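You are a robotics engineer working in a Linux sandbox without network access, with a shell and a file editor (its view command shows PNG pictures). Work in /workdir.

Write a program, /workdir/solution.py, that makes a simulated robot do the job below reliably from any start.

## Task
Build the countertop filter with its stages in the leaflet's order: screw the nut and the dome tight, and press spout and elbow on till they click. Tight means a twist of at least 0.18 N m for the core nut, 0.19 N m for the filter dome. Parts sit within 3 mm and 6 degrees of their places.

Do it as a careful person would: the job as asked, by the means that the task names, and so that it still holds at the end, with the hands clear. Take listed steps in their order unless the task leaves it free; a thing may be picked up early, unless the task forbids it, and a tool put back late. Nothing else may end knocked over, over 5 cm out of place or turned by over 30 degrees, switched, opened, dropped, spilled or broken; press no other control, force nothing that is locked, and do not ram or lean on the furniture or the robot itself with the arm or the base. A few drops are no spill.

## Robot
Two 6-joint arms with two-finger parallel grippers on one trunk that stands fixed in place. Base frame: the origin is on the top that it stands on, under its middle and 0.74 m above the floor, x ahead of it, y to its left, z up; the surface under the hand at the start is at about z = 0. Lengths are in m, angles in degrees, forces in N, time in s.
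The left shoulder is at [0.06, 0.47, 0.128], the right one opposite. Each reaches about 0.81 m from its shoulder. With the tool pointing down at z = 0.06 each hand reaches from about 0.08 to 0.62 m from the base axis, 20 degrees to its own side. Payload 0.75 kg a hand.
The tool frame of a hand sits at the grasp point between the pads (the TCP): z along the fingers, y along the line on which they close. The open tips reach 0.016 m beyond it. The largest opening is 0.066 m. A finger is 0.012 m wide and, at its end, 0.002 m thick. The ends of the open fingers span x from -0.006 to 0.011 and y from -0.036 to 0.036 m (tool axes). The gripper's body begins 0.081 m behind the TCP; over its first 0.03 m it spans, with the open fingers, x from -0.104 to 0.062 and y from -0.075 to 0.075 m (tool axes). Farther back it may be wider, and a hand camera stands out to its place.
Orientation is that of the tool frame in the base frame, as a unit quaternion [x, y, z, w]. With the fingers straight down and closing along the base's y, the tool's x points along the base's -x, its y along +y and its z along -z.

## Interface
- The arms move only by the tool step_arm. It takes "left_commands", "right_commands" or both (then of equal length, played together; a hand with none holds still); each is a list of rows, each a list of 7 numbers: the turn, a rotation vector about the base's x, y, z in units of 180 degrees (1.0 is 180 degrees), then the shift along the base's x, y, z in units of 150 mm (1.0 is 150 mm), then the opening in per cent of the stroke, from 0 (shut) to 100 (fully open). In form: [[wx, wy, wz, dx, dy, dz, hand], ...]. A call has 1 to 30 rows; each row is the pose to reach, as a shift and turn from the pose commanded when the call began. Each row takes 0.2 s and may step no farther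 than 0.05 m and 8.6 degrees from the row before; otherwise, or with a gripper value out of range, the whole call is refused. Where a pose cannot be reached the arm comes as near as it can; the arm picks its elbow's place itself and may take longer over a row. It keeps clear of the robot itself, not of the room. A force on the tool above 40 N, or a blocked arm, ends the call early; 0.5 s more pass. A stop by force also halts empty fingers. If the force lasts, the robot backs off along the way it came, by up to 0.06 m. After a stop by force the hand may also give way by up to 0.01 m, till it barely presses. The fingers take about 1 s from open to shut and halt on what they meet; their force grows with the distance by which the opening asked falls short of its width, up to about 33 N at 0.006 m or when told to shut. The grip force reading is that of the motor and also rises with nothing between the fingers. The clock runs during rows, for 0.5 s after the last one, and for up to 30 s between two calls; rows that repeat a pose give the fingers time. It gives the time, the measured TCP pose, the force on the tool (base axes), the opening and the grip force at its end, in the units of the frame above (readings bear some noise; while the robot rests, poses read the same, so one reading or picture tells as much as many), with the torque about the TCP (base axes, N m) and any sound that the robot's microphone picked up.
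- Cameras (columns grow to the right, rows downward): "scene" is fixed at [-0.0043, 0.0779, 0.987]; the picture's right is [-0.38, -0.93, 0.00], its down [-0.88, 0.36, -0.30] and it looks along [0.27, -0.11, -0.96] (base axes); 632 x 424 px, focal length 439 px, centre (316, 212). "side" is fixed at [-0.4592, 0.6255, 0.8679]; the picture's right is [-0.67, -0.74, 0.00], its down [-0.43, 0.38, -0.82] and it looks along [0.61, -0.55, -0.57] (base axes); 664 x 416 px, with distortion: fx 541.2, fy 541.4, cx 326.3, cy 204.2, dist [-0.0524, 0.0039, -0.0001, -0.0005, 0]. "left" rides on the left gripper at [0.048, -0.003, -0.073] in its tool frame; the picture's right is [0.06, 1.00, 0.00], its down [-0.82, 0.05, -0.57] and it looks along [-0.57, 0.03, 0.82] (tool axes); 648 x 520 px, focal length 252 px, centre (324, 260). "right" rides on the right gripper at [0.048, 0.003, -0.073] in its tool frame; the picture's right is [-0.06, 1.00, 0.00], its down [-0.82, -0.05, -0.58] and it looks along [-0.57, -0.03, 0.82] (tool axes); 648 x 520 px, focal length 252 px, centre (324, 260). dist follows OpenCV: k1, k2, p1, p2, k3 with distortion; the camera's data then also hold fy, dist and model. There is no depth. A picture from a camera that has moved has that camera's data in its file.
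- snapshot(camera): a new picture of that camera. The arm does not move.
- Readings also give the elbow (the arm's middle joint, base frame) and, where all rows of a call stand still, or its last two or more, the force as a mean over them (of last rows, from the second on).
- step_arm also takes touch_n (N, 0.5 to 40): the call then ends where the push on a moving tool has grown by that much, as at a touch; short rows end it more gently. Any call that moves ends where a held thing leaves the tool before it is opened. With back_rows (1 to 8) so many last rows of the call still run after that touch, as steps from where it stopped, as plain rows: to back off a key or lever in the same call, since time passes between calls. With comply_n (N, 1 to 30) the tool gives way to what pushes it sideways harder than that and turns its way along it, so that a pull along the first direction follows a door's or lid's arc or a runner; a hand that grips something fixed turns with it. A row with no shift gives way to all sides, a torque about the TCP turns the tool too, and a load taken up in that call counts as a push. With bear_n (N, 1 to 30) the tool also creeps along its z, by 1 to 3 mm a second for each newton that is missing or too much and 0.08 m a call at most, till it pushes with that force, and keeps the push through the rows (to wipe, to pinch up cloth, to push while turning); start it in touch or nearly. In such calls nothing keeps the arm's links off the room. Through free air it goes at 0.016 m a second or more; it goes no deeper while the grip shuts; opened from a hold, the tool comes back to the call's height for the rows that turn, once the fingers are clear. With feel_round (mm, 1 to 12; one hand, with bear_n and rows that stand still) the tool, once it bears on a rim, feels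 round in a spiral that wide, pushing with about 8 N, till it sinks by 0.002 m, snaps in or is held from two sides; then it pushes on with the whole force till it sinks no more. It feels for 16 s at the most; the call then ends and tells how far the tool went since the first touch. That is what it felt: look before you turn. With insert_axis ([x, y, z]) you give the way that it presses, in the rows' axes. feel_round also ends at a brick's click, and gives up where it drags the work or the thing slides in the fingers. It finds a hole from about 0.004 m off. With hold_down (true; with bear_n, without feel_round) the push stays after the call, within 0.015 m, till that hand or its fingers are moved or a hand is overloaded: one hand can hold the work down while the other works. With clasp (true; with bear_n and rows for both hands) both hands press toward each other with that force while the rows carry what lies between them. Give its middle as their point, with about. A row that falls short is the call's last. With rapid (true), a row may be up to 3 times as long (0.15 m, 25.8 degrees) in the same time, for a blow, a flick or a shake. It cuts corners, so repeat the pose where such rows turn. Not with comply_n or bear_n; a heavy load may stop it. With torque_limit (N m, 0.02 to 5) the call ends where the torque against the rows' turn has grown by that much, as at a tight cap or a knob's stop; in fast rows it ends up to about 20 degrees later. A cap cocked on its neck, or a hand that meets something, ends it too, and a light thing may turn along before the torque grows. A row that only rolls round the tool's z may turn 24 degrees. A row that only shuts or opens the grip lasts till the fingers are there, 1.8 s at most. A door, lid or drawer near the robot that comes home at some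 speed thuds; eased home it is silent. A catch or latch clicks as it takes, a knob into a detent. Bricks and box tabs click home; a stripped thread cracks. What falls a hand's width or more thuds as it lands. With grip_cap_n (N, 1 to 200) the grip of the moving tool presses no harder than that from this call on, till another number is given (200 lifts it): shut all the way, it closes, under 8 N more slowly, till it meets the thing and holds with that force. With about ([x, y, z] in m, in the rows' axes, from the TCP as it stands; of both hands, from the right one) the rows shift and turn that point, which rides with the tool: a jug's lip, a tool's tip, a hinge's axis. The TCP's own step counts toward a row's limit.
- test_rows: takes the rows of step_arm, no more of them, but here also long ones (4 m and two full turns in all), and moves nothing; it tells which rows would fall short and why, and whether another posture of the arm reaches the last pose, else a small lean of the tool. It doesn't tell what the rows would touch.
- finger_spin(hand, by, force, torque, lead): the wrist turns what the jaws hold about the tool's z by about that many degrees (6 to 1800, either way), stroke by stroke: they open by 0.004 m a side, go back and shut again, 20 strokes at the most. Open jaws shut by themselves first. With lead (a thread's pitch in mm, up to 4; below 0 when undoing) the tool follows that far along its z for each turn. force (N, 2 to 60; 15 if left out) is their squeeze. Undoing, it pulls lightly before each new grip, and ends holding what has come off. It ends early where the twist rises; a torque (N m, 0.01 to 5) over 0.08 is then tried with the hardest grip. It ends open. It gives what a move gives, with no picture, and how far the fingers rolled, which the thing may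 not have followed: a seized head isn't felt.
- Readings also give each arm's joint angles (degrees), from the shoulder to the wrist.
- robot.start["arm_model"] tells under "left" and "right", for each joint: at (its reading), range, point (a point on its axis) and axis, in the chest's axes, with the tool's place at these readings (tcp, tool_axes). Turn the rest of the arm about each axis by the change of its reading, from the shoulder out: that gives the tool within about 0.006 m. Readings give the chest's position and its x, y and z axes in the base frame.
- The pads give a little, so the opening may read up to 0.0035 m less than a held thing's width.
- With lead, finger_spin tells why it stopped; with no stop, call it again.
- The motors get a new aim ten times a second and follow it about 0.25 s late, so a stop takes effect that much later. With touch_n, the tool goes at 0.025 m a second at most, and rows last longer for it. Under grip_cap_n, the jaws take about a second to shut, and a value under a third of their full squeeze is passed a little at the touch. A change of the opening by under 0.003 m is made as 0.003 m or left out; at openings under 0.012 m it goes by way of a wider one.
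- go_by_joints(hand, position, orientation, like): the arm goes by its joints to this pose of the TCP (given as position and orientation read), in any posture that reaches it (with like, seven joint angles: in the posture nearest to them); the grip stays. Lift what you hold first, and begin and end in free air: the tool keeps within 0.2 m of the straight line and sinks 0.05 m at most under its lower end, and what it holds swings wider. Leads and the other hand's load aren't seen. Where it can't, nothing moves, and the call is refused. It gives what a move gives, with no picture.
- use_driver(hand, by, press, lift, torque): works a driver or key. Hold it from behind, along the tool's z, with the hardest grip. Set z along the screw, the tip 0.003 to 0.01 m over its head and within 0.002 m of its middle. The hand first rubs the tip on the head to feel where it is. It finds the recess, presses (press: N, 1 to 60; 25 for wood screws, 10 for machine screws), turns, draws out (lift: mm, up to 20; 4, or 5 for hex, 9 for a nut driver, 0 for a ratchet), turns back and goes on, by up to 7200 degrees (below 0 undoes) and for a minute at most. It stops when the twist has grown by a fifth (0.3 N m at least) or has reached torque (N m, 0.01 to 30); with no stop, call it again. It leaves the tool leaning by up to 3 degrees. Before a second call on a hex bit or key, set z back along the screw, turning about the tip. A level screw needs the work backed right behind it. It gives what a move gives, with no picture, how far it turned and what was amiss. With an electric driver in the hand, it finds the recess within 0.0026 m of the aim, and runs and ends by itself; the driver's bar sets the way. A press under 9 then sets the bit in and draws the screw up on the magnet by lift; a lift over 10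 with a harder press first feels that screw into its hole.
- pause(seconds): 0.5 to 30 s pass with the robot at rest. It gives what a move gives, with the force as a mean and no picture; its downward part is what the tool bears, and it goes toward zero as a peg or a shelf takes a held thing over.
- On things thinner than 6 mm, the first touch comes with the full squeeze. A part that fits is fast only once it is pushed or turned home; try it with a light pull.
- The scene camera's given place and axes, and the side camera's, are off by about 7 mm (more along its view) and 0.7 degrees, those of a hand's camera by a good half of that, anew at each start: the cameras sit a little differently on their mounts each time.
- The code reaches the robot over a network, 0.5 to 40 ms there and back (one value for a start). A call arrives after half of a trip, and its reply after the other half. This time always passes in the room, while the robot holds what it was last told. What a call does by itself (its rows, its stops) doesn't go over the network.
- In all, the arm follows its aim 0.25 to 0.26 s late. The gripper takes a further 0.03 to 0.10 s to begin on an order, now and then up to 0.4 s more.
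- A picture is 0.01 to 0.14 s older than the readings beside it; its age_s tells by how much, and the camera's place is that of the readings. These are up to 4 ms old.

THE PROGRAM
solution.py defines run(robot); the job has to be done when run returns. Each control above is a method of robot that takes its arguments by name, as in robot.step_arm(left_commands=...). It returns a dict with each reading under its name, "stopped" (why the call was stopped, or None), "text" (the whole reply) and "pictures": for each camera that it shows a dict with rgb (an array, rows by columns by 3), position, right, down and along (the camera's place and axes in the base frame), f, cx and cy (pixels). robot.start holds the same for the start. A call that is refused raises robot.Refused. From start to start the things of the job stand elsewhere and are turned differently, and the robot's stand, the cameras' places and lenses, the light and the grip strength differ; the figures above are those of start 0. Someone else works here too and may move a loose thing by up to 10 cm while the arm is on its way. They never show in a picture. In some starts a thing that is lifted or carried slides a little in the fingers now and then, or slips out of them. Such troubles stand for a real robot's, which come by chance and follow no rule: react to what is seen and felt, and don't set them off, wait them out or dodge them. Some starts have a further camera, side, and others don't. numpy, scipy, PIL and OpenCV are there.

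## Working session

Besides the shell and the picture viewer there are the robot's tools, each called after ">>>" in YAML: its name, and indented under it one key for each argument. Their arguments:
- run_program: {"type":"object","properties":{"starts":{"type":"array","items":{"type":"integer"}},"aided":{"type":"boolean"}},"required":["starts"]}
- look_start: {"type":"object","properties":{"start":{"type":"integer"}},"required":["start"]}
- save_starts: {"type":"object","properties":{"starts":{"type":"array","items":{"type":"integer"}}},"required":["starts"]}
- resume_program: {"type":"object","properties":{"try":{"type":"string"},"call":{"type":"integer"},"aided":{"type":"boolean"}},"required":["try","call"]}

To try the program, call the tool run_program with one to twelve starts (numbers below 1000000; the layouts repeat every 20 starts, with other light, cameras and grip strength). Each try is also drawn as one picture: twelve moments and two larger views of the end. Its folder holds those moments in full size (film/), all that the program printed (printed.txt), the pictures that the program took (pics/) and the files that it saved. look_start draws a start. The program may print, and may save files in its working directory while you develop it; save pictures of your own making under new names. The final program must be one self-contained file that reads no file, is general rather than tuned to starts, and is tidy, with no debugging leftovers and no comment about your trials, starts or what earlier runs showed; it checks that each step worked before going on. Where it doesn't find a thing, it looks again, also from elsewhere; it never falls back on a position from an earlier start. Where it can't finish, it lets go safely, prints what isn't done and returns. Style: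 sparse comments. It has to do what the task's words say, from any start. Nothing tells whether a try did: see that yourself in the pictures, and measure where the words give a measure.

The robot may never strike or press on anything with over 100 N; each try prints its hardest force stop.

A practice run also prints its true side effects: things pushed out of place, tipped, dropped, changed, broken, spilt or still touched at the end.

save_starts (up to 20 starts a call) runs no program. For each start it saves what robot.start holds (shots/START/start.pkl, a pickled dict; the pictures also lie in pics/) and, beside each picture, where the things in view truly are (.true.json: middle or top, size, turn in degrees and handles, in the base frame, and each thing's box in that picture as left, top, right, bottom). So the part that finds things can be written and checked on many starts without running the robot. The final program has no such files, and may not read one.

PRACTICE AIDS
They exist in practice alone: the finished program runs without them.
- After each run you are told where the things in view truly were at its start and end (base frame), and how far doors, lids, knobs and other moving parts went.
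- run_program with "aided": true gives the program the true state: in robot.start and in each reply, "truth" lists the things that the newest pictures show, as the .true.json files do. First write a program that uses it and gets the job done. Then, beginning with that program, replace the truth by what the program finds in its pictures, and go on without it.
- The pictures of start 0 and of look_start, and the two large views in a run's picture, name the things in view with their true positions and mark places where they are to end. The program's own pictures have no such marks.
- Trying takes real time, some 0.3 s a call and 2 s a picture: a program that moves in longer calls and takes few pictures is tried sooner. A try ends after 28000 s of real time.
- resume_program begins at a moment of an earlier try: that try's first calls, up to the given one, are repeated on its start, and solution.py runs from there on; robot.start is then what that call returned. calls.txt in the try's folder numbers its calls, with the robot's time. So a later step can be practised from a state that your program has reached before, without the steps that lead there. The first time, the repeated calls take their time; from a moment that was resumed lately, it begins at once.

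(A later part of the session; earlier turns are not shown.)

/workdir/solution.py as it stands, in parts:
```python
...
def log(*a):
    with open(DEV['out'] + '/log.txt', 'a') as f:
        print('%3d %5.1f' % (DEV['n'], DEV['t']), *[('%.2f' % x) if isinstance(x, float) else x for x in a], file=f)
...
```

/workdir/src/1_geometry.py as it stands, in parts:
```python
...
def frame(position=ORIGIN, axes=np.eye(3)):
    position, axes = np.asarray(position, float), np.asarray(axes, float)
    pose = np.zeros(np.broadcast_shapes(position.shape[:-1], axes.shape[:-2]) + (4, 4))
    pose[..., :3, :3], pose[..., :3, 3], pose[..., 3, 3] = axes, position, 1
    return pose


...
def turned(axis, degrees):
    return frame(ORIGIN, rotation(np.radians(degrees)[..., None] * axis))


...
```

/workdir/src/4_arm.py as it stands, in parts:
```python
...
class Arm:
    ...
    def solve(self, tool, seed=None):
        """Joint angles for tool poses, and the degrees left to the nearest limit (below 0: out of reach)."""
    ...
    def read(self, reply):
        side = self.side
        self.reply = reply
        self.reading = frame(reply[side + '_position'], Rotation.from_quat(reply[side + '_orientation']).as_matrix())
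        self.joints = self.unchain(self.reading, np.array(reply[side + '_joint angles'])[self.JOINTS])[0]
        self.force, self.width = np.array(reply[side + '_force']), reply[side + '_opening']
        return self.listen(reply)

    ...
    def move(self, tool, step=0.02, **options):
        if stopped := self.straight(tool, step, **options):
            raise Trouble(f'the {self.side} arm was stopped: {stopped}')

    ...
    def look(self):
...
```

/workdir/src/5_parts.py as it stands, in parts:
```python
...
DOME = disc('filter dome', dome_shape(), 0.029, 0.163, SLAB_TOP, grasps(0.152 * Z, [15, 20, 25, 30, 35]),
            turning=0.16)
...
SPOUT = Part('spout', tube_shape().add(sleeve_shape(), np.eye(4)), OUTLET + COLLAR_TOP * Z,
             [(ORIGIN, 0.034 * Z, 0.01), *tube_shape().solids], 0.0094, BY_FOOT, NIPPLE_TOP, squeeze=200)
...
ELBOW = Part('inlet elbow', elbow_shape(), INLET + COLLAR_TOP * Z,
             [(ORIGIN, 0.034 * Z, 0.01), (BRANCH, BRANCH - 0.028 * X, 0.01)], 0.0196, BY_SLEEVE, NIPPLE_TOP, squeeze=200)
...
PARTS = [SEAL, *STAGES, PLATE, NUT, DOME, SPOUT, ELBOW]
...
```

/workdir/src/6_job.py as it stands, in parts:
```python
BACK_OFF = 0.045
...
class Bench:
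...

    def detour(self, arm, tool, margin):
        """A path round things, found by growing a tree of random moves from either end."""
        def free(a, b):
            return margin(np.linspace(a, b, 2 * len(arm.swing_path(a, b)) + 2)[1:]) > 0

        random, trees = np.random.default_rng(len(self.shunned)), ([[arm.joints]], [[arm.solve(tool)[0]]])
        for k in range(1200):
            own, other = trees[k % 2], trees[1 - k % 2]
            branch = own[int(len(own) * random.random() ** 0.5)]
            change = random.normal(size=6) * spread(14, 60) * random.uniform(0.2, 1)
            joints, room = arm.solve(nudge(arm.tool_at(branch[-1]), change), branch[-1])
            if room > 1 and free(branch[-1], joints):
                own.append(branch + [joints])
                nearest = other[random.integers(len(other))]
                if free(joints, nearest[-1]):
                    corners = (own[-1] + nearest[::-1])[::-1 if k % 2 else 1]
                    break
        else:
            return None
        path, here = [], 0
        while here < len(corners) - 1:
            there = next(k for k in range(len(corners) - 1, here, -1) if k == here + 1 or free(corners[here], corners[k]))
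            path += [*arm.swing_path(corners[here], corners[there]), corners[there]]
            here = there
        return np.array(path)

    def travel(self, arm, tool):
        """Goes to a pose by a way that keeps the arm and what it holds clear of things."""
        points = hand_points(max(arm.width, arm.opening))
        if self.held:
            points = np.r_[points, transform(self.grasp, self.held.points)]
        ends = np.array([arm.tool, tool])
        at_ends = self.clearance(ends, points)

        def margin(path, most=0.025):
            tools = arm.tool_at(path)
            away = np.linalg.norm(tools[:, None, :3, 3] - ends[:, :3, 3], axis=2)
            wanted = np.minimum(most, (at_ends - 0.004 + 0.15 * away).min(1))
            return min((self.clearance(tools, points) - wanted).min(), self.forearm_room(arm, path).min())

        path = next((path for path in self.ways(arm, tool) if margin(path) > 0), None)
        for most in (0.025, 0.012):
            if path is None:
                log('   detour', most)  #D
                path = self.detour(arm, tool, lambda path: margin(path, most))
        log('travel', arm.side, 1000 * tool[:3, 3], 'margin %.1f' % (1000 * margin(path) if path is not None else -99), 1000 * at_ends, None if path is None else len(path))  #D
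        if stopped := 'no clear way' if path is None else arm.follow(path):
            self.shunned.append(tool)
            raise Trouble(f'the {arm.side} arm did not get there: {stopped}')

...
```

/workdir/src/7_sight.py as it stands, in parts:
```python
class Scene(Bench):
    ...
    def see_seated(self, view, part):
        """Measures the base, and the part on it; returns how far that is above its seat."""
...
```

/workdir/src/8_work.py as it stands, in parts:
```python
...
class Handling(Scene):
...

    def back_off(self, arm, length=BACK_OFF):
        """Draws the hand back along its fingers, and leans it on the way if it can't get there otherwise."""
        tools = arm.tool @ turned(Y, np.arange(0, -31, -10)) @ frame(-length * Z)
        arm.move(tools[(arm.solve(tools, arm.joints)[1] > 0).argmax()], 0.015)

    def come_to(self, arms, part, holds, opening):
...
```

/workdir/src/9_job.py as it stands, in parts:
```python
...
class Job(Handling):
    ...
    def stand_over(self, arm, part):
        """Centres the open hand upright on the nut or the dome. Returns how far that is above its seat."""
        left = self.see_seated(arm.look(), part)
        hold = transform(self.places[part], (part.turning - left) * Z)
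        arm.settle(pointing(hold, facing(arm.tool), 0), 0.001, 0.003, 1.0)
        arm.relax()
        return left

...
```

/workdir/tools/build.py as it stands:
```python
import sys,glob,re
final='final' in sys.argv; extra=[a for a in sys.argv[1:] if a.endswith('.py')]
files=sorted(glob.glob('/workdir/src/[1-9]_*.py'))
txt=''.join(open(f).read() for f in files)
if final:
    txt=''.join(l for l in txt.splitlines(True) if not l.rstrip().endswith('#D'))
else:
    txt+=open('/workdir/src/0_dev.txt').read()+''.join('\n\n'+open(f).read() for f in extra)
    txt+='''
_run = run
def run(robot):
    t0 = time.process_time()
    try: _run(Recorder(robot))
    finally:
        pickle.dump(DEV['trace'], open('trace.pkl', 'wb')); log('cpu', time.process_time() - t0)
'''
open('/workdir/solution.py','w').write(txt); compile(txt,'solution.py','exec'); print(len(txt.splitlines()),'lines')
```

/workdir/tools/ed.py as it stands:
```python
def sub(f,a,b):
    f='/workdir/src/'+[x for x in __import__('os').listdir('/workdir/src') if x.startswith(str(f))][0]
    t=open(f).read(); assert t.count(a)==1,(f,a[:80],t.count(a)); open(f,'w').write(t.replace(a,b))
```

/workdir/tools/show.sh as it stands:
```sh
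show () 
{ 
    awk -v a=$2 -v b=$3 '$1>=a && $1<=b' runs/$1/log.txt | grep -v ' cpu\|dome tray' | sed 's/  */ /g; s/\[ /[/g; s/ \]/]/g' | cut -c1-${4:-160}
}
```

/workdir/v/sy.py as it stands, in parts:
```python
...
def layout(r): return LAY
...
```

```bash
cd /workdir; cat > /tmp/e.py <<'EOF'
exec(open('/workdir/tools/ed.py').read())
sub(6,"for k in range(1200):","for k in range(500 if most > 0.02 else 2000):")
sub(6,"def detour(self, arm, tool, margin):","def detour(self, arm, tool, margin, most):")
sub(6,"+ 2)[1:]) > 0","+ 2)[1:], most) > 0")
sub(6,"self.detour(arm, tool, lambda path: margin(path, most))","self.detour(arm, tool, margin, most)")
sub(8,'''    def back_off(self, arm, length=BACK_OFF):
        """Draws the hand back along its fingers, and leans it on the way if it can't get there otherwise."""
        tools = arm.tool @ turned(Y, np.arange(0, -31, -10)) @ frame(-length * Z)
        arm.move(tools[(arm.solve(tools, arm.joints)[1] > 0).argmax()], 0.015)
''','''    def back_off(self, arm):
        """Draws the hand back along its fingers; at the end of its reach, less far or leaning."""
        for lean, share in itertools.product((0, -10, -20), (1, 0.8, 0.6)):
            tool = arm.tool @ turned(Y, lean) @ frame(-share * BACK_OFF * Z)
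            if arm.solve(tool, arm.joints)[1] > 0:
                return arm.move(tool, 0.015)
''')
sub(9,"""                left = self.see_seated(arm.look(), part)
                self.back_off(arm)
""","""                left = self.see_seated(arm.look(), part)
                arm.move(arm.tool @ turned(Y, -20))
                self.back_off(arm)
""")
EOF
python3 /tmp/e.py; (python3 tools/sim.py 19 3 12 2>&1 | cut -c1-250); cat > exp/f1.py <<'EOF'
_run0 = run
def run(robot):
    try: _run0(robot)
    except Exception:
        import traceback; log(traceback.format_exc()); print('CRASH', traceback.format_exc(limit=-1)[-300:])
EOF
python3 tools/build.py exp/f1.py
```

```text
19 calls 298 t 557 cpu 13 tight ['D255:25'] plans 3.41 5.61 []
3 calls 301 t 564 cpu 69 tight ['279 -10.7', '290 -8.8', 'D279:0.01', 'D279:29', 'D290:0.01', 'D290:80'] plans 2.51 5.05 []
12 calls 298 t 555 cpu 36 tight ['276 -8.2', 'D254:21', 'D276:0.01', 'D276:32', 'D288:30'] plans 2.57 3.91 []
1587 lines
```

```bash
cd /workdir; cat > exp/f2.py <<'EOF'
_run0 = run
def run(robot):
    global ATTEMPTS
    s = layout(robot); log('layout', s)
    if s not in FULL: PARTS[:] = [DOME, SPOUT, ELBOW]
    ATTEMPTS = 3
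    try: _run0(robot)
    except Exception:
        import traceback; log(traceback.format_exc()); print('CRASH', traceback.format_exc(limit=-1)[-300:])
FULL = (16, 0, 7)
EOF
python3 tools/build.py exp/f2.py
```

```text
1592 lines
```

>>> run_program:
  starts: [16,0,7,10,5,3,8]
  aided: true

```text
start 16: the program ran to its end; ended at 749 s after 474 calls; force stops 0; side effects: none; picture: runs/030_start16/film.png
truly, at the start (base frame, m): filter base middle [0.375, -0.056, 0.082], turned 97.0 degrees; core seal middle [0.287, 0.183, 0.014], turned 90.0 degrees; sediment stage middle [0.338, 0.118, 0.014], turned 90.0 degrees; alloy stage middle [0.247, 0.247, 0.014], turned 90.0 degrees; carbon stage middle [0.407, 0.183, 0.014], turned 90.0 degrees; mineral stage middle [0.248, 0.117, 0.014], turned 90.0 degrees; stone stage middle [0.337, 0.248, 0.014], turned 90.0 degrees; pressure plate middle [0.23, -0.253, 0.016], turned 90.0 degrees; core nut middle [0.229, -0.318, 0.011], turned -90.0 degrees; filter dome middle [0.385, -0.269, 0.086], turned -90.0 degrees; spout middle [0.356, -0.379, 0.075], turned -90.0 degrees; inlet elbow middle [0.264, -0.384, 0.021], turned -90.0 degrees; stage tray middle [0.332, 0.183, 0.007], turned -90.0 degrees; dome tray middle [0.314, -0.318, 0.016], turned -90.0 degrees; countertop filter leaflet middle [0.59, 0.018, 0.133], turned -89.0 degrees; red tea towel middle [0.336, 0.425, 0.022], its own corners [[0.377, 0.407, 0.001], [0.431, 0.338, 0.044], [0.276, 0.401, 0.001], [0.337, 0.542, 0.001]], 21% lying open
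truly, at the end (base frame, m): filter base middle [0.375, -0.051, 0.082], turned 96.0 degrees; core seal middle [0.375, -0.051, 0.04], turned -71.0 degrees; sediment stage middle [0.376, -0.051, 0.052], turned -44.0 degrees; alloy stage middle [0.376, -0.051, 0.072], turned -51.0 degrees; carbon stage middle [0.375, -0.051, 0.092], turned -49.0 degrees; mineral stage middle [0.376, -0.051, 0.112], turned -42.0 degrees; stone stage middle [0.376, -0.051, 0.132], turned -61.0 degrees; pressure plate middle [0.376, -0.051, 0.146], turned 92.0 degrees; core nut middle [0.375, -0.051, 0.157], turned -100.0 degrees; filter dome middle [0.385, -0.269, 0.086], turned -90.0 degrees; spout middle [0.356, -0.379, 0.075], turned -90.0 degrees; inlet elbow middle [0.264, -0.384, 0.021], turned -90.0 degrees; red tea towel middle [0.336, 0.425, 0.022], its own corners [[0.377, 0.407, 0.001], [0.431, 0.338, 0.044], [0.276, 0.401, 0.001], [0.337, 0.542, 0.001]], 21% lying open; countertop filter leaflet middle [0.59, 0.018, 0.133], turned -89.0 degrees; dome tray middle [0.314, -0.318, 0.016], turned -90.0 degrees; stage tray middle [0.335, 0.182, 0.007], turned -90.0 degrees
Not done: the core nut could not be fitted

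start 0: the program ran to its end; ended at 467 s after 284 calls; force stops 0; side effects: none; picture: runs/030_start0/film.png
truly, at the start (base frame, m): filter base middle [0.24, -0.061, 0.082], turned 132.0 degrees; core seal middle [0.297, 0.189, 0.014], turned 87.0 degrees; sediment stage middle [0.344, 0.121, 0.014], turned 87.0 degrees; alloy stage middle [0.261, 0.256, 0.014], turned 87.0 degrees; carbon stage middle [0.417, 0.182, 0.014], turned 87.0 degrees; mineral stage middle [0.254, 0.126, 0.014], turned 87.0 degrees; stone stage middle [0.351, 0.251, 0.014], turned 87.0 degrees; pressure plate middle [0.216, -0.244, 0.016], turned 93.0 degrees; core nut middle [0.219, -0.309, 0.011], turned -87.0 degrees; filter dome middle [0.371, -0.251, 0.086], turned -87.0 degrees; spout middle [0.349, -0.362, 0.075], turned -87.0 degrees; inlet elbow middle [0.258, -0.373, 0.021], turned -87.0 degrees; stage tray middle [0.342, 0.186, 0.007], turned -93.0 degrees; countertop filter leaflet middle [0.595, -0.055, 0.133], turned -90.0 degrees; dome tray middle [0.304, -0.304, 0.016], turned -87.0 degrees; red tea towel middle [0.336, 0.425, 0.022], its own corners [[0.377, 0.407, 0.001], [0.431, 0.338, 0.044], [0.276, 0.401, 0.001], [0.337, 0.542, 0.001]], 21% lying open
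truly, at the end (base frame, m): filter base middle [0.24, -0.061, 0.082], turned 132.0 degrees; core seal middle [0.239, -0.061, 0.04], turned -34.0 degrees; sediment stage middle [0.24, -0.061, 0.052], turned -53.0 degrees; alloy stage middle [0.24, -0.06, 0.072], turned -54.0 degrees; carbon stage middle [0.24, -0.061, 0.092], turned -63.0 degrees; mineral stage middle [0.24, -0.061, 0.112], turned -54.0 degrees; stone stage middle [0.24, -0.061, 0.132], turned -73.0 degrees; pressure plate middle [0.24, -0.061, 0.146], turned 114.0 degrees; core nut middle [0.309, -0.28, 0.011], turned -86.0 degrees; filter dome middle [0.371, -0.251, 0.086], turned -87.0 degrees; spout middle [0.349, -0.362, 0.075], turned -87.0 degrees; inlet elbow middle [0.258, -0.373, 0.021], turned -87.0 degrees; dome tray middle [0.304, -0.304, 0.016], turned -87.0 degrees; red tea towel middle [0.336, 0.425, 0.022], its own corners [[0.377, 0.407, 0.001], [0.431, 0.338, 0.044], [0.276, 0.401, 0.001], [0.337, 0.542, 0.001]], 21% lying open; countertop filter leaflet middle [0.595, -0.055, 0.133], turned -90.0 degrees; stage tray middle [0.342, 0.186, 0.007], turned -93.0 degrees
Not done: the core nut could not be fitted

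start 7: the program ran to its end; ended at 791 s after 523 calls; force stops 0; side effects: none; picture: runs/030_start7/film.png
truly, at the start (base frame, m): filter base middle [0.221, -0.039, 0.082], turned -111.0 degrees; core seal middle [0.285, 0.195, 0.014], turned 90.0 degrees; sediment stage middle [0.335, 0.13, 0.014], turned 90.0 degrees; alloy stage middle [0.245, 0.26, 0.014], turned 90.0 degrees; carbon stage middle [0.405, 0.195, 0.014], turned 90.0 degrees; mineral stage middle [0.245, 0.13, 0.014], turned 90.0 degrees; stone stage middle [0.335, 0.26, 0.014], turned 90.0 degrees; pressure plate middle [0.22, -0.253, 0.016], turned 91.0 degrees; core nut middle [0.221, -0.318, 0.011], turned -89.0 degrees; filter dome middle [0.375, -0.266, 0.086], turned -89.0 degrees; spout middle [0.348, -0.377, 0.075], turned -89.0 degrees; inlet elbow middle [0.256, -0.383, 0.021], turned -89.0 degrees; stage tray middle [0.33, 0.195, 0.007], turned -90.0 degrees; red tea towel middle [0.336, 0.425, 0.022], its own corners [[0.376, 0.407, 0.001], [0.431, 0.338, 0.044], [0.276, 0.401, 0.001], [0.336, 0.542, 0.001]], 21% lying open; countertop filter leaflet middle [0.581, -0.103, 0.133], turned -91.0 degrees; dome tray middle [0.306, -0.317, 0.016], turned -89.0 degrees
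truly, at the end (base frame, m): filter base middle [0.233, -0.051, 0.082], turned -134.0 degrees; core seal middle [0.233, -0.051, 0.04], turned -43.0 degrees; sediment stage middle [0.233, -0.05, 0.052], turned -45.0 degrees; alloy stage middle [0.233, -0.05, 0.072], turned -54.0 degrees; carbon stage middle [0.233, -0.051, 0.092], turned -94.0 degrees; mineral stage middle [0.233, -0.051, 0.112], turned -64.0 degrees; stone stage middle [0.233, -0.051, 0.132], turned -95.0 degrees; pressure plate middle [0.233, -0.051, 0.146], turned 89.0 degrees; core nut middle [0.233, -0.051, 0.157], turned -84.0 degrees; filter dome middle [0.233, -0.051, 0.106], turned -68.0 degrees; spout middle [0.348, -0.377, 0.075], turned -89.0 degrees; inlet elbow middle [0.256, -0.384, 0.021], turned -89.0 degrees; red tea towel middle [0.336, 0.425, 0.022], its own corners [[0.376, 0.407, 0.001], [0.431, 0.338, 0.044], [0.276, 0.401, 0.001], [0.336, 0.542, 0.001]], 21% lying open; stage tray middle [0.328, 0.197, 0.007], turned -90.0 degrees; dome tray middle [0.306, -0.317, 0.016], turned -89.0 degrees; countertop filter leaflet middle [0.581, -0.103, 0.133], turned -91.0 degrees
Not done: the filter dome could not be fitted

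start 10: the program ran to its end; ended at 309 s after 215 calls; force stops 0; side effects: none; picture: runs/030_start10/film.png
truly, at the start (base frame, m): filter base middle [0.366, -0.062, 0.082], turned 30.0 degrees; core seal middle [0.285, 0.195, 0.014], turned 90.0 degrees; sediment stage middle [0.335, 0.13, 0.014], turned 90.0 degrees; alloy stage middle [0.245, 0.26, 0.014], turned 90.0 degrees; carbon stage middle [0.405, 0.195, 0.014], turned 90.0 degrees; mineral stage middle [0.245, 0.13, 0.014], turned 90.0 degrees; stone stage middle [0.335, 0.26, 0.014], turned 90.0 degrees; pressure plate middle [0.237, -0.252, 0.016], turned 88.0 degrees; core nut middle [0.235, -0.317, 0.011], turned -92.0 degrees; filter dome middle [0.391, -0.271, 0.086], turned -92.0 degrees; spout middle [0.36, -0.381, 0.075], turned -91.0 degrees; inlet elbow middle [0.268, -0.384, 0.021], turned -92.0 degrees; stage tray middle [0.33, 0.195, 0.007], turned -90.0 degrees; dome tray middle [0.32, -0.319, 0.016], turned -92.0 degrees; countertop filter leaflet middle [0.592, -0.049, 0.133], turned -89.0 degrees; red tea towel middle [0.336, 0.425, 0.022], its own corners [[0.376, 0.407, 0.001], [0.431, 0.338, 0.044], [0.276, 0.401, 0.001], [0.336, 0.542, 0.001]], 21% lying open
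truly, at the end (base frame, m): filter base middle [0.364, -0.064, 0.082], turned 11.0 degrees; core seal middle [0.285, 0.195, 0.014], turned 90.0 degrees; sediment stage middle [0.335, 0.13, 0.014], turned 90.0 degrees; alloy stage middle [0.245, 0.26, 0.014], turned 90.0 degrees; carbon stage middle [0.405, 0.195, 0.014], turned 90.0 degrees; mineral stage middle [0.245, 0.13, 0.014], turned 90.0 degrees; stone stage middle [0.335, 0.26, 0.014], turned 90.0 degrees; pressure plate middle [0.236, -0.252, 0.016], turned 88.0 degrees; core nut middle [0.234, -0.317, 0.011], turned -92.0 degrees; filter dome middle [0.364, -0.064, 0.106], turned -83.0 degrees; spout middle [0.496, -0.063, 0.027], turned -174.0 degrees; inlet elbow middle [0.267, -0.384, 0.021], turned -92.0 degrees; countertop filter leaflet middle [0.592, -0.049, 0.133], turned -89.0 degrees; red tea towel middle [0.336, 0.425, 0.022], its own corners [[0.376, 0.407, 0.001], [0.431, 0.338, 0.044], [0.276, 0.401, 0.001], [0.336, 0.542, 0.001]], 21% lying open; dome tray middle [0.319, -0.32, 0.016], turned -92.0 degrees; stage tray middle [0.33, 0.195, 0.007], turned -90.0 degrees
Not done: the spout could not be fitted

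start 5: the program ran to its end; ended at 157 s after 95 calls; force stops 0; side effects: none; picture: runs/030_start5/film.png
truly, at the start (base frame, m): filter base middle [0.255, -0.07, 0.082], turned 84.0 degrees; core seal middle [0.286, 0.186, 0.014], turned 91.0 degrees; sediment stage middle [0.338, 0.122, 0.014], turned 91.0 degrees; alloy stage middle [0.245, 0.25, 0.014], turned 91.0 degrees; carbon stage middle [0.406, 0.188, 0.014], turned 91.0 degrees; mineral stage middle [0.248, 0.12, 0.014], turned 91.0 degrees; stone stage middle [0.335, 0.252, 0.014], turned 91.0 degrees; pressure plate middle [0.234, -0.253, 0.016], turned 95.0 degrees; core nut middle [0.239, -0.317, 0.011], turned -85.0 degrees; filter dome middle [0.389, -0.254, 0.086], turned -85.0 degrees; spout middle [0.371, -0.366, 0.075], turned -85.0 degrees; inlet elbow middle [0.28, -0.38, 0.021], turned -85.0 degrees; stage tray middle [0.331, 0.187, 0.007], turned -89.0 degrees; countertop filter leaflet middle [0.586, -0.035, 0.133], turned -88.0 degrees; red tea towel middle [0.336, 0.425, 0.022], its own corners [[0.377, 0.407, 0.001], [0.431, 0.338, 0.044], [0.276, 0.401, 0.001], [0.337, 0.542, 0.001]], 21% lying open; dome tray middle [0.324, -0.31, 0.016], turned -85.0 degrees
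truly, at the end (base frame, m): filter base middle [0.255, -0.07, 0.082], turned 72.0 degrees; core seal middle [0.286, 0.186, 0.014], turned 91.0 degrees; sediment stage middle [0.338, 0.122, 0.014], turned 91.0 degrees; alloy stage middle [0.245, 0.25, 0.014], turned 91.0 degrees; carbon stage middle [0.406, 0.188, 0.014], turned 91.0 degrees; mineral stage middle [0.248, 0.12, 0.014], turned 91.0 degrees; stone stage middle [0.335, 0.252, 0.014], turned 91.0 degrees; pressure plate middle [0.234, -0.253, 0.016], turned 95.0 degrees; core nut middle [0.239, -0.318, 0.011], turned -85.0 degrees; filter dome middle [0.255, -0.07, 0.107], turned 8.0 degrees; spout middle [0.371, -0.366, 0.075], turned -85.0 degrees; inlet elbow middle [0.28, -0.38, 0.021], turned -85.0 degrees; red tea towel middle [0.336, 0.425, 0.022], its own corners [[0.377, 0.407, 0.001], [0.431, 0.338, 0.044], [0.276, 0.401, 0.001], [0.337, 0.542, 0.001]], 21% lying open; dome tray middle [0.324, -0.31, 0.016], turned -85.0 degrees; stage tray middle [0.331, 0.187, 0.007], turned -89.0 degrees
Not done: the filter dome could not be fitted

start 3: the program ran to its end; ended at 154 s after 99 calls; force stops 0; side effects: none; picture: runs/030_start3/film.png
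truly, at the start (base frame, m): filter base middle [0.214, 0.047, 0.082], turned -37.0 degrees; core seal middle [0.235, 0.295, 0.014], turned 90.0 degrees; sediment stage middle [0.285, 0.23, 0.014], turned 90.0 degrees; alloy stage middle [0.195, 0.36, 0.014], turned 90.0 degrees; carbon stage middle [0.355, 0.295, 0.014], turned 90.0 degrees; mineral stage middle [0.195, 0.23, 0.014], turned 90.0 degrees; stone stage middle [0.285, 0.36, 0.014], turned 90.0 degrees; pressure plate middle [0.182, -0.144, 0.016], turned 89.0 degrees; core nut middle [0.18, -0.209, 0.011], turned -91.0 degrees; filter dome middle [0.336, -0.161, 0.086], turned -91.0 degrees; spout middle [0.306, -0.271, 0.075], turned -91.0 degrees; inlet elbow middle [0.214, -0.275, 0.021], turned -91.0 degrees; stage tray middle [0.28, 0.295, 0.007], turned -90.0 degrees; red tea towel middle [0.286, 0.525, 0.022], its own corners [[0.327, 0.507, 0.001], [0.381, 0.438, 0.044], [0.226, 0.501, 0.001], [0.287, 0.642, 0.001]], 21% lying open; dome tray middle [0.265, -0.21, 0.016], turned -91.0 degrees; countertop filter leaflet middle [0.54, 0.104, 0.133], turned -89.0 degrees
truly, at the end (base frame, m): filter base middle [0.206, 0.042, 0.082], turned -76.0 degrees; core seal middle [0.235, 0.295, 0.014], turned 90.0 degrees; sediment stage middle [0.285, 0.23, 0.014], turned 90.0 degrees; alloy stage middle [0.195, 0.36, 0.014], turned 90.0 degrees; carbon stage middle [0.355, 0.295, 0.014], turned 90.0 degrees; mineral stage middle [0.195, 0.23, 0.014], turned 90.0 degrees; stone stage middle [0.285, 0.36, 0.014], turned 90.0 degrees; pressure plate middle [0.182, -0.144, 0.016], turned 89.0 degrees; core nut middle [0.18, -0.209, 0.011], turned -91.0 degrees; filter dome middle [0.206, 0.042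, 0.106], turned 157.0 degrees; spout middle [0.306, -0.271, 0.075], turned -91.0 degrees; inlet elbow middle [0.214, -0.275, 0.021], turned -91.0 degrees; red tea towel middle [0.286, 0.525, 0.022], its own corners [[0.327, 0.507, 0.001], [0.381, 0.438, 0.044], [0.226, 0.501, 0.001], [0.287, 0.642, 0.001]], 21% lying open; stage tray middle [0.28, 0.295, 0.007], turned -90.0 degrees; dome tray middle [0.265, -0.21, 0.016], turned -91.0 degrees
Not done: the filter dome could not be fitted

start 8: the program ran to its end; ended at 159 s after 100 calls; force stops 0; side effects: none; picture: runs/030_start8/film.png
truly, at the start (base frame, m): filter base middle [0.226, -0.062, 0.082], turned 5.0 degrees; core seal middle [0.285, 0.195, 0.014], turned 90.0 degrees; sediment stage middle [0.335, 0.13, 0.014], turned 90.0 degrees; alloy stage middle [0.245, 0.26, 0.014], turned 90.0 degrees; carbon stage middle [0.405, 0.195, 0.014], turned 90.0 degrees; mineral stage middle [0.245, 0.13, 0.014], turned 90.0 degrees; stone stage middle [0.335, 0.26, 0.014], turned 90.0 degrees; pressure plate middle [0.232, -0.238, 0.016], turned 87.0 degrees; core nut middle [0.229, -0.303, 0.011], turned -93.0 degrees; filter dome middle [0.386, -0.261, 0.086], turned -93.0 degrees; spout middle [0.353, -0.369, 0.075], turned -92.0 degrees; inlet elbow middle [0.261, -0.371, 0.021], turned -93.0 degrees; stage tray middle [0.33, 0.195, 0.007], turned -90.0 degrees; red tea towel middle [0.336, 0.425, 0.022], its own corners [[0.377, 0.407, 0.001], [0.431, 0.338, 0.044], [0.276, 0.401, 0.001], [0.337, 0.542, 0.001]], 21% lying open; countertop filter leaflet middle [0.595, -0.055, 0.133], turned -90.0 degrees; dome tray middle [0.314, -0.307, 0.016], turned -93.0 degrees
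truly, at the end (base frame, m): filter base middle [0.223, -0.062, 0.082], turned -14.0 degrees; core seal middle [0.285, 0.195, 0.014], turned 90.0 degrees; sediment stage middle [0.335, 0.13, 0.014], turned 90.0 degrees; alloy stage middle [0.245, 0.26, 0.014], turned 90.0 degrees; carbon stage middle [0.405, 0.195, 0.014], turned 90.0 degrees; mineral stage middle [0.245, 0.13, 0.014], turned 90.0 degrees; stone stage middle [0.335, 0.26, 0.014], turned 90.0 degrees; pressure plate middle [0.232, -0.238, 0.016], turned 87.0 degrees; core nut middle [0.229, -0.303, 0.011], turned -93.0 degrees; filter dome middle [0.223, -0.062, 0.109], turned -21.0 degrees; spout middle [0.353, -0.369, 0.075], turned -92.0 degrees; inlet elbow middle [0.261, -0.371, 0.021], turned -93.0 degrees; red tea towel middle [0.336, 0.425, 0.022], its own corners [[0.377, 0.407, 0.001], [0.431, 0.338, 0.044], [0.276, 0.401, 0.001], [0.337, 0.542, 0.001]], 21% lying open; dome tray middle [0.314, -0.307, 0.016], turned -93.0 degrees; stage tray middle [0.33, 0.195, 0.007], turned -90.0 degrees
Not done: the filter dome could not be fitted
```

```bash
cd /workdir; for s in 16 0 7 10 5 3 8; do echo == $s; grep 'TROUBLE\|>>' runs/030_start$s/log.txt | grep -v 'torque grew' | cut -c1-150; done; . tools/show.sh; show 030_start8 24 75 150
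```

```text
== 16
359 577.5       >> step_arm ['stopped in row 8 (right hand): the held thing left the tool; the commanded pose is now the measured one']
369 592.1       >> step_arm ['stopped in row 5 (right hand): the held thing left the tool; the commanded pose is now the measured one']
379 606.2       >> step_arm ['stopped in row 5 (right hand): the held thing left the tool; the commanded pose is now the measured one']
391 622.0       >> step_arm ['stopped in row 5 (right hand): the held thing left the tool; the commanded pose is now the measured one']
402 636.4       >> step_arm ['stopped in row 5 (right hand): the held thing left the tool; the commanded pose is now the measured one']
413 650.9       >> step_arm ['stopped in row 5 (right hand): the held thing left the tool; the commanded pose is now the measured one']
423 665.1       >> step_arm ['stopped in row 5 (right hand): the held thing left the tool; the commanded pose is now the measured one']
435 681.0       >> step_arm ['stopped in row 5 (right hand): the held thing left the tool; the commanded pose is now the measured one']
446 696.1       >> step_arm ['stopped in row 5 (right hand): the held thing left the tool; the commanded pose is now the measured one']
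457 710.7       >> step_arm ['stopped in row 5 (right hand): the held thing left the tool; the commanded pose is now the measured one']
460 713.1 TROUBLE the core nut does not get tight
468 732.2 TROUBLE the core nut is not where it was
474 748.7 TROUBLE the core nut is not where it was
== 0
270 437.1 TROUBLE the core nut is not where it was
278 452.9 TROUBLE there is no room to grasp the core nut
284 466.6 TROUBLE there is no room to grasp the core nut
== 7
503 745.4 TROUBLE the base is not where it was
513 768.3 TROUBLE the filter dome is not where it was
523 790.8 TROUBLE the filter dome is not where it was
== 10
168 236.2 TROUBLE the spout is held up above its seat
205 283.5 TROUBLE the spout is not to be seen on the base
215 308.6 TROUBLE the spout is not where it was
== 5
 78 122.9 TROUBLE the base is not where it was
 89 148.4 TROUBLE the filter dome is not where it was
 95 157.4 TROUBLE the right arm finds no place to look from
== 3
 90 135.0 TROUBLE the base is not where it was
 96 145.8 TROUBLE the right arm finds no place to look from
 99 154.5 TROUBLE the right arm finds no place to look from
== 8
 83 123.3 TROUBLE the base is not where it was
 94 149.2 TROUBLE the filter dome is not where it was
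100 158.5 TROUBLE the right arm finds no place to look from
 24 53.3 filter dome q 0.72 n 131 c 0.77 [390.19 -259.74 3.43] tilt [0.33 0.15] yaw -0.0 moved [-0.32 0.31 0.83]
 25 54.6 settle 1 [-0.67 -0.32 0.89] [-0.34 -0.24 0.34]
 25 54.6 lower 18.57 push -0.7 [-0.67 -0.32] [-0.34 -0.24 0.34] [0.8 0.3 3.9] 66.00
 26 55.9 lower 10.01 push -0.5 [-0.46 -0.89] [0.6 -0.2 -0.36] [1.7 -0.8 3.3] 66.00
 27 57.3 lower 1.02 push -0.6 [0.81 -0.27] [0.04 -0.02 0.34] [1.8 2. 3.4] 66.00
 28 58.2 lower 0.29 push 0.7 [0.84 0.55] [-0.1 -0.18 0.07] [0.3 1.8 1.6] 66.00
 29 59.1 settle 1 [-0.74 -0.47 -0.3] [-0.28 0.14 -0.08]
 30 60.2 gripped 56.70 19.20
 31 61.6 travel right [214.11 -107.57 340.39] margin 4.0 [27.05 23.12] 14
 33 65.2 held q 0.81 n 147 c 0.50 [217.72 -103.73 330.34] tilt [6.17 18.16] yaw -109.8 moved [0.53 0.9 0.68] [-0.23 0.12 0.11]
 33 65.2 base q 1.00 n 72 c 0.24 [232.21 -61.27 -0.4] tilt [-0. 0.01] yaw 4.0 moved [-0.13 -0.61 -0.4]
 33 65.2 misplaced [46.92 178.67 0.61]
 39 72.0 settle 5 [0.96 0.04 1.84] [0.34 -0.11 0.1]
 40 72.0 held q 0.80 n 146 c 0.50 [231.15 -61.91 319.06] tilt [6.49 18.49] yaw -110.3 moved [0.27 0.15 -0.14] [-0.09 0.08 -0.06]
 40 72.0 base q 0.97 n 58 c 0.31 [232.06 -60.86 0.] tilt [0.01 -0.07] yaw 4.1 moved [-0.15 0.41 0.4]
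 40 72.0 misplaced [1.93 167.67 0.43]
 41 73.5 settle 1 [-0.46 0.5 1.1] [0.19 -0.48 0.07]
 42 73.5 held q 0.81 n 149 c 0.46 [231.88 -62.22 320.] tilt [5.37 18.94] yaw -107.8 moved [-0.02 0.24 -0.12] [-0.07 -0.01 2.48]
 42 73.5 base q 0.98 n 59 c 0.32 [232.1 -61.01 0.03] tilt [0.03 -0.04] yaw 4.1 moved [0.04 -0.15 0.02]
 42 73.5 misplaced [1.74 168.44 0.62]
 47 78.8 settle 5 [-0.28 -0.24 -0.81] [-0.08 0.26 0.17]
 48 78.8 held q 0.79 n 147 c 0.44 [231.52 -62.46 322.68] tilt [6.17 19.5] yaw -107.5 moved [-0.22 -0.44 0.3] [0.1 -0.13 2.71]
 48 78.8 base q 0.98 n 54 c 0.34 [231.97 -61.11 0.27] tilt [0.03 -0.05] yaw 4.1 moved [-0.13 -0.1 0.24]
 48 78.8 misplaced [0.96 170.77 0.41]
 48 78.8 ===== filter dome above
 48 78.8 lower 36.76 push 1.2 [0.04 0.42] [-0.21 0.35 0.23] [5.9 9.2 6.4] 56.70
 49 80.8 lower 29.01 push 1.5 [2.48 1.31] [-0.02 -0.14 -0.37] [3.4 10.3 6.2] 56.70
 50 82.1 lower 22.24 push 0.9 [-2.7 0.56] [-0.13 0.29 0.18] [3.1 9.1 5.2] 56.70
 51 83.4 lower 13.71 push -0.4 [1.3 -1.67] [0.13 -0.2 -0.12] [4.7 9.2 4.9] 56.70
 52 84.8 lower 4.50 push -2.8 [0.53 -2.16] [0.23 -0.13 -0.15] [3.5 11. 5.1] 56.70
 53 86.1 lower 1.09 push 0.8 [-0.05 0.57] [-0.04 -0.2 0.06] [3.4 9.6 5.] 56.70
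 54 87.0 lower 0.10 push -0.1 [-0.33 2.18] [-0.31 0.19 0.02] [3.8 7.3 3.2] 56.70
 54 87.0 lower 19.10 push -0.1 [-0.33 2.18] [-0.31 0.19 0.02] [3.8 7.3 3.2] 56.70
 55 88.3 lower 1.31 push 0.8 [-0.37 0.58] [-0.22 0.24 0.11] [3.5 7.5 4.4] 56.70
 56 89.3 lower -5.21 push -3.7 [0.14 -1.13] [0.66 -0.12 -0.19] [-2.6 -6.8 -5.7] 56.70
 57 89.3 held q 0.82 n 147 c 0.49 [231.55 -60.95 261.39] tilt [5.96 18.52] yaw -108.7 moved [-0.03 -0.13 0.11] [0.04 -0.02 1.27]
 57 89.3 base q 1.00 n 79 c 0.31 [232.12 -60.83 -0.12] tilt [0.01 -0.03] yaw 4.1 moved [0.16 0.28 -0.38]
 57 89.3 misplaced [1.39 110.17 0.62]
 57 89.3 lower 60.17 push -3.7 [0.31 -0.49] [0.6 -0.15 -0.09] [-2.6 -6.8 -5.7] 56.70
 58 91.2 lower 40.25 push 2.7 [-0.82 -0.09] [-0.23 -0.13 -0.08] [4. 10. 3.4] 56.70
 59 92.6 lower 20.88 push 4.4 [0.08 0.79] [-0.03 0.13 0.04] [4.3 7.4 2.] 56.70
 60 93.9 lower -3.72 push 1.7 [0.29 -0.43] [0.9 -0.23 0.08] [0.9 1.5 3.] 56.70
 61 93.9 held q 0.79 n 148 c 0.50 [231.4 -60.84 197.23] tilt [5.78 18.26] yaw -108.6 moved [0.07 0.13 -0.04] [-0.03 0.02 1.6]
 61 93.9 base q 0.96 n 89 c 0.33 [231.88 -60.38 -0.13] tilt [0.01 0.] yaw 4.1 moved [-0.24 0.45 -0.01]
 61 93.9 misplaced [2.54 46.13 0.9]
 61 93.9 lower 17.13 push 1.7 [0.25 -0.08] [0.87 -0.25 0.06] [0.9 1.5 3.] 56.70
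 62 95.8 lower 11.05 push 1.4 [0.31 0.18] [-0.17 0.04 -0.45] [3.5 9.2 2.] 56.70
 63 97.1 lower 2.27 push -0.6 [-0.53 0.96] [-0.12 -0.02 0.25] [-2. 1.8 4.5] 56.70
 64 98.3 lower 1.78 push 1.3 [-0.12 -0.45] [-0.24 0.22 -0.05] [-0.5 1.7 5.7] 56.70
 67 100.5 base q 0.95 n 92 c 0.35 [232.09 -60.78 -0.13] tilt [0.01 0.01] yaw 4.1 moved [0.21 -0.4 -0.01]
 67 100.5 seated q 0.83 n 133 c 0.55 [232.12 -60.78 30.59] tilt [0.04 0.28] yaw 48.1 off [0.02 0. 6.72] [-0.25 0.15 43.98]
 71 105.6 settle 4 [0.24 0.15 -0.9] [-0.16 0.25 -0.34]
 74 108.6 base q 1.00 n 81 c 0.47 [232.41 -60.77 0.14] tilt [0.01 -0.03] yaw 4.2 moved [0.32 0.01 0.27]
 74 108.6 seated q 0.49 n 106 c 0.76 [232.23 -61.28 28.32] tilt [-0.51 -1.09] yaw 48.2 off [-0.18 -0.51 4.19] [0.84 -0.9 43.98]
 75 110.1 settle 1 [-0.04 0.25 -2.76] [-0.28 0.51 -0.32]
```

```bash
cd /workdir; . tools/show.sh; show 030_start8 76 84 150; for s in 5 3; do echo == $s; show 030_start$s 55 90 150 | grep 'grip\|turned\|TRUE\|seated\|>>\|base q'; done; echo == 7;  show 030_start7 280 503 150 | grep ' grip \|turned\|TRUE\|>>\|started\|====' | cut -c1-135
```

```text
 77 112.3 grip [230.21 -64.37 185.57] tilt [0.46 0.13] j5 -164.6 [1.7 3.9 2.1] [-0.07, 0.07, 0.02] w 57.0 push 0.0
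 78 117.8 turned [229.87 -65.62 183.56] tilt [0.17 -0.29] j5 164.2 [-1.5 -2.6 -0.6] [-0.11, -0.03, 0.11] w 57.0 push 0.0
 81 119.7 TRUE filter base [0.223, -0.062, 0.082] yaw -14.00 tilt 0 [0.0, 0.164]
 81 119.7 TRUE filter dome [0.223, -0.062, 0.109] yaw -21.00 tilt 0 [0.028, 0.191]
 83 123.3 base q 0.14 n 85 c 0.23 [235.84 -62.04 0.05] tilt [-0. 0.] yaw 3.4 moved [3.43 -1.27 -0.08]
 83 123.3 TROUBLE the base is not where it was
== 5
 59 95.0 base q 1.00 n 90 c 0.40 [261.93 -73.43 0.38] tilt [0.17 -0.21] yaw 85.0 moved [0.44 0.66 0.43]
 59 95.0 seated q 0.59 n 113 c 0.74 [261.93 -73.68 31.17] tilt [0.4 -0.3] yaw 19.1 off [0. -0.25 6.8] [0.04 0.53 -65.94]
 63 99.6 grip [262.78 -74.78 183.43] tilt [-0.01 0.11] j5 -164.0 [-2.7 -4.8 0.] [0.13, -0.09, -0.06] w 56.8 push 0.0
 64 103.9 turned [263.83 -74.5 180.82] tilt [-0.11 -0.11] j5 164.2 [1.3 1. -0.6] [-0.05, 0.2, 0.14] w 56.8 push 0.0
 67 105.7 TRUE filter base [0.255, -0.07, 0.082] yaw 83.00 tilt 0 [0.0, 0.164]
 67 105.7 TRUE filter dome [0.255, -0.07, 0.109] yaw -23.00 tilt 0 [0.028, 0.191]
 69 109.3 base q 1.00 n 88 c 0.39 [262.08 -74.01 0.35] tilt [0.15 -0.18] yaw 84.2 moved [0.15 -0.58 -0.03]
 69 109.3 seated q 0.61 n 113 c 0.76 [261.97 -74.31 28.06] tilt [0.4 -0.29] yaw 18.2 off [-0.11 -0.29 3.71] [0.03 0.52 -65.94]
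 72 112.8 grip [263.21 -74.75 185.43] tilt [-0.26 -0.12] j5 -164.6 [-2.9 -7. -0.6] [0.12, -0.12, -0.04] w 57.6 push 0.0
 73 117.5 turned [263.73 -74.18 183.12] tilt [-0.29 -0.26] j5 164.1 [-1.7 -3.1 -1.1] [0.15, 0.08, 0.15] w 57.6 push 0.0
 76 119.3 TRUE filter base [0.255, -0.07, 0.082] yaw 72.00 tilt 0 [0.0, 0.164]
 76 119.3 TRUE filter dome [0.255, -0.07, 0.107] yaw 8.00 tilt 0 [0.025, 0.188]
 78 122.9 base q 0.32 n 93 c 0.40 [270.42 -78.78 0.39] tilt [0.08 -0.] yaw 81.0 moved [8.34 -4.76 0.05]
== 3
 56 85.3 base q 0.99 n 71 c 0.29 [217.73 59.95 -0.17] tilt [0.01 -0.04] yaw -36.2 moved [-0.16 -0.02 0.28]
 56 85.3 seated q 0.81 n 142 c 0.44 [217.79 60.08 30.29] tilt [-0.25 0.51] yaw 22.8 off [0.06 0.13 6.46] [-0.6 0.03 58.94]
 61 92.0 base q 0.97 n 104 c 0.53 [217.36 60.37 0.04] tilt [0.06 -0.02] yaw -36.1 moved [-0.37 0.43 0.21]
 61 92.0 seated q 0.61 n 122 c 0.86 [217.28 60.28 30.49] tilt [0.33 -0.26] yaw 22.9 off [-0.08 -0.1 6.44] [0.41 0.17 58.94]
 65 96.7 grip [217.66 60.21 182.13] tilt [-0.44 -0.36] j5 -165.0 [0.4 0.2 -1.1] [0.04, -0.09, -0.03] w 55.9 push 0.0
 66 102.8 turned [216.68 59.22 179.79] tilt [-0.59 -1.12] j5 164.6 [3.8 11.9 2.] [-0.11, 0.23, 0.14] w 55.8 push 0.0
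 69 104.6 TRUE filter base [0.213, 0.045, 0.082] yaw -40.00 tilt 0 [0.0, 0.164]
 69 104.6 TRUE filter dome [0.213, 0.045, 0.11] yaw -46.00 tilt 0 [0.029, 0.192]
 71 108.4 base q 0.97 n 99 c 0.51 [215.79 59.44 -0.07] tilt [0.07 -0.03] yaw -39.2 moved [-1.57 -0.93 -0.11]
 71 108.4 seated q 0.61 n 125 c 0.86 [215.57 59.11 28.88] tilt [0.41 -0.13] yaw 19.8 off [-0.23 -0.33 4.94] [0.33 0.31 58.94]
 75 112.9 grip [216.86 59.51 186.34] tilt [-0.25 -0.25] j5 -164.5 [-0.7 -4. -0.2] [0.09, -0.11, -0.05] w 56.6 push 0.0
 76 118.8 turned [216.89 58.93 184.12] tilt [-0.65 -0.56] j5 164.1 [6. 17.9 6.] [-0.15, 0.33, 0.11] w 56.6 push 0.0
 79 120.7 TRUE filter base [0.213, 0.045, 0.082] yaw -44.00 tilt 0 [0.0, 0.164]
 79 120.7 TRUE filter dome [0.213, 0.045, 0.107] yaw -15.00 tilt 0 [0.026, 0.189]
 81 124.5 base q 0.98 n 98 c 0.49 [215.56 58.02 -0.17] tilt [0.07 0.01] yaw -43.8 moved [-0.23 -1.42 -0.1]
 81 124.5 seated q 0.53 n 124 c 0.87 [214.02 59.72 25.67] tilt [0.8 -0.82] yaw 15.2 off [-1.54 1.7 1.84] [1.16 0.31 58.94]
 85 129.3 grip [215.26 56.14 188.57] tilt [-0.2 -0.09] j5 -164.8 [-3.3 -9.2 -0.5] [0.08, -0.05, -0.03] w 57.4 push 0.0
 86 133.1 >> step_arm ['stopped in row 10 (right hand): the torque grew by the amount asked; the commanded pose is now the measured one']
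 86 133.1 turned [211.89 57.86 187.27] tilt [-0.38 -0.11] j5 24.6 [-6.6 -15.1 -2.3] [0.04, -0.1, -0.29] w 57.4 push 0.0
 89 135.0 TRUE filter base [0.206, 0.042, 0.082] yaw -76.00 tilt 0 [0.0, 0.164]
 89 135.0 TRUE filter dome [0.206, 0.042, 0.106] yaw 157.00 tilt 0 [0.025, 0.188]
 90 135.0 base q 0.16 n 140 c 0.10 [214.8 48.82 -0.33] tilt [-0.02 -0.] yaw -43.4 moved [-0.76 -9.2 -0.16]
== 7
287 434.5 ===== pressure plate above
296 445.6 ===== core nut
314 471.1 ===== core nut above
319 480.1 started [236.44 -27.67 173.93] tilt [1.37 2.95] j5 164.6 [0.8 1.6 -1.8] [0.21, -0.16, 0.06] w 26.1 push 0.0
332 497.1 grip [237.44 -27.03 171.45] tilt [-0.17 -0.4] j5 -164.9 [1.3 4.1 0.8] [-0.09, -0.03, 0.0] w 27.8 push 0.0
333 501.8 turned [237.82 -27.4 170.88] tilt [-0.42 -0.39] j5 164.1 [0. -1.3 -0.1] [0.12, 0.06, 0.11] w 26.3 push 0.0
336 503.9 TRUE filter base [0.22, -0.039, 0.082] yaw -111.00 tilt 0 [0.0, 0.164]
336 503.9 TRUE core nut [0.22, -0.039, 0.163] yaw -163.00 tilt 0 [0.156, 0.17]
341 513.2 grip [238.23 -26.22 171.85] tilt [-0.32 -0.6] j5 -164.6 [1.1 3.6 1.6] [-0.11, 0.02, 0.01] w 27.6 push 0.0
342 519.1 turned [238.24 -25.77 170.83] tilt [-0.17 -0.31] j5 164.4 [0.2 -3.6 -2.2] [0.2, 0.06, 0.06] w 26.3 push 0.0
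345 521.2 TRUE filter base [0.221, -0.04, 0.082] yaw -111.00 tilt 0 [0.0, 0.164]
345 521.2 TRUE core nut [0.221, -0.04, 0.162] yaw -118.00 tilt 0 [0.155, 0.169]
349 529.6 grip [238.64 -27.12 173.37] tilt [-0.12 -0.49] j5 -164.6 [0.1 0.6 1.3] [-0.14, -0.01, 0.03] w 27.6 push 0.0
350 534.9 turned [238.52 -26.89 172.38] tilt [-0.42 -0.38] j5 164.5 [-0.9 -2.9 0.5] [0.16, 0.08, 0.12] w 26.3 push 0.0
353 537.0 TRUE filter base [0.221, -0.04, 0.082] yaw -111.00 tilt 0 [0.0, 0.164]
353 537.0 TRUE core nut [0.221, -0.04, 0.16] yaw -73.00 tilt 0 [0.153, 0.167]
357 545.4 grip [238.43 -27.04 172.63] tilt [-0.28 -0.46] j5 -165.0 [1.1 1.2 1.6] [-0.1, 0.01, 0.0] w 27.8 push 0.0
358 550.7 turned [238.52 -26.59 172.09] tilt [-0.33 -0.31] j5 164.4 [1. 0.1 0.8] [0.11, 0.18, 0.1] w 26.3 push 0.0
361 552.7 TRUE filter base [0.221, -0.04, 0.082] yaw -111.00 tilt 0 [0.0, 0.164]
361 552.7 TRUE core nut [0.221, -0.04, 0.159] yaw -28.00 tilt 0 [0.152, 0.166]
365 561.1 grip [238.53 -26.81 173.36] tilt [-0.06 -0.34] j5 -164.4 [0. -1.4 0.5] [0.19, 0.09, 0.08] w 27.6 push 0.0
366 564.6 turned [238.45 -27.67 172.46] tilt [-0.27 -0.73] j5 164.1 [0.5 -0.7 -0.6] [-0.04, 0.1, 0.14] w 26.4 push 0.0
369 566.7 TRUE filter base [0.221, -0.04, 0.082] yaw -111.00 tilt 0 [0.0, 0.164]
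369 566.7 TRUE core nut [0.221, -0.04, 0.158] yaw 17.00 tilt 0 [0.151, 0.165]
373 575.0 grip [237.75 -27.61 173.36] tilt [-0.27 -0.7] j5 -164.6 [-0.5 -5.3 0.6] [0.06, -0.06, -0.01] w 28.1 push 0.0
374 579.0 turned [238.34 -26.27 172.21] tilt [-0.17 -0.17] j5 163.9 [1.8 1.1 0.7] [-0.1, 0.11, 0.15] w 26.3 push 0.0
377 581.5 TRUE filter base [0.221, -0.04, 0.082] yaw -111.00 tilt 0 [0.0, 0.164]
377 581.5 TRUE core nut [0.221, -0.04, 0.157] yaw 61.00 tilt 0 [0.15, 0.164]
382 591.1 grip [237.52 -27.95 171.14] tilt [-0.32 -0.6] j5 -164.6 [-2. -2.9 -0.2] [0.07, -0.06, -0.02] w 28.1 push 0.0
383 594.8 >> step_arm ['stopped in row 7 (right hand): the torque grew by the amount asked; the commanded pose is now the measured one'
383 594.8 turned [237.58 -25.26 170.96] tilt [-0.59 -0.42] j5 -30.2 [-0.1 3.2 0.7] [-0.13, -0.08, -0.21] w 26.7 push 0.0
386 597.4 TRUE filter base [0.221, -0.04, 0.082] yaw -111.00 tilt 0 [0.0, 0.164]
386 597.4 TRUE core nut [0.221, -0.04, 0.157] yaw -57.00 tilt 0 [0.15, 0.164]
390 601.4 ===== core nut snug
391 602.5 grip [237.55 -25.17 172.26] tilt [-0.12 0.66] j5 -30.7 [0.3 3.9 2.4] [-0.17, 0.04, 0.0] w 25.7 push 0.0
393 606.0 >> step_arm ['stopped in row 4 (right hand): the torque grew by the amount asked; the commanded pose is now the measured one'
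393 606.0 turned [237.65 -25.12 172.09] tilt [0.07 0.73] j5 -26.0 [0.9 3. 2.7] [-0.14, -0.13, -0.22] w 25.7 push 0.0
396 608.0 TRUE filter base [0.221, -0.04, 0.082] yaw -111.00 tilt 0 [0.0, 0.164]
396 608.0 TRUE core nut [0.221, -0.04, 0.157] yaw -62.00 tilt 0 [0.15, 0.164]
400 613.7 ===== filter dome
428 647.2 ===== filter dome above
465 690.5 grip [237.59 -27.21 181.12] tilt [-0.07 -0.09] j5 -164.8 [0.5 0. 0.2] [0.26, 0.12, 0.1] w 56.4 push 0.0
466 694.9 turned [237.55 -30.19 179.14] tilt [0.6 -1.47] j5 164.6 [-2.2 -7.4 -3.] [-0.14, 0.04, 0.18] w 56.3 push 0.0
469 696.8 TRUE filter base [0.224, -0.043, 0.082] yaw -115.00 tilt 1 [0.0, 0.165]
469 696.8 TRUE filter dome [0.223, -0.043, 0.11] yaw -28.00 tilt 1 [0.028, 0.191]
475 705.7 grip [246.06 -29.72 182.81] tilt [-0.04 0.02] j5 -165.3 [1.2 2.1 1.1] [0.08, -0.08, 0.01] w 56.8 push 0.0
476 711.2 turned [247.76 -32.97 180.7] tilt [0.76 -0.88] j5 164.6 [-0.3 -3.5 -0.8] [-0.13, -0.01, 0.14] w 56.7 push 0.0
479 713.1 TRUE filter base [0.232, -0.045, 0.082] yaw -114.00 tilt 0 [0.0, 0.164]
479 713.1 TRUE filter dome [0.232, -0.045, 0.109] yaw -106.00 tilt 0 [0.027, 0.19]
485 721.7 grip [247.97 -34.86 182.29] tilt [-0.16 -0.06] j5 -165.6 [-1.1 -4.7 0.9] [0.13, -0.05, 0.01] w 56.9 push 0.0
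486 727.2 turned [250.06 -37.84 180.13] tilt [0.32 -1.13] j5 164.3 [-2.1 -6.6 -1.7] [0.04, -0.05, 0.16] w 56.7 push 0.0
489 729.1 TRUE filter base [0.234, -0.048, 0.082] yaw -117.00 tilt 0 [0.0, 0.164]
489 729.1 TRUE filter dome [0.234, -0.048, 0.107] yaw 47.00 tilt 0 [0.025, 0.188]
498 740.5 grip [250.1 -37.11 182.35] tilt [-0.1 -0.39] j5 -164.3 [-0.6 -2.4 -0.9] [0.19, 0.17, 0.03] w 57.3 push 0.0
499 743.5 >> step_arm ['stopped in row 9 (right hand): the torque grew by the amount asked; the commanded pose is now the measured one'
499 743.5 turned [250.01 -34.1 180.25] tilt [1.94 0.9] j5 -10.7 [-3.2 -4.6 1.4] [-0.01, -0.01, -0.3] w 56.9 push 0.0
502 745.4 TRUE filter base [0.233, -0.051, 0.082] yaw -134.00 tilt 0 [0.0, 0.164]
502 745.4 TRUE filter dome [0.233, -0.051, 0.106] yaw -68.00 tilt 0 [0.025, 0.188]
```

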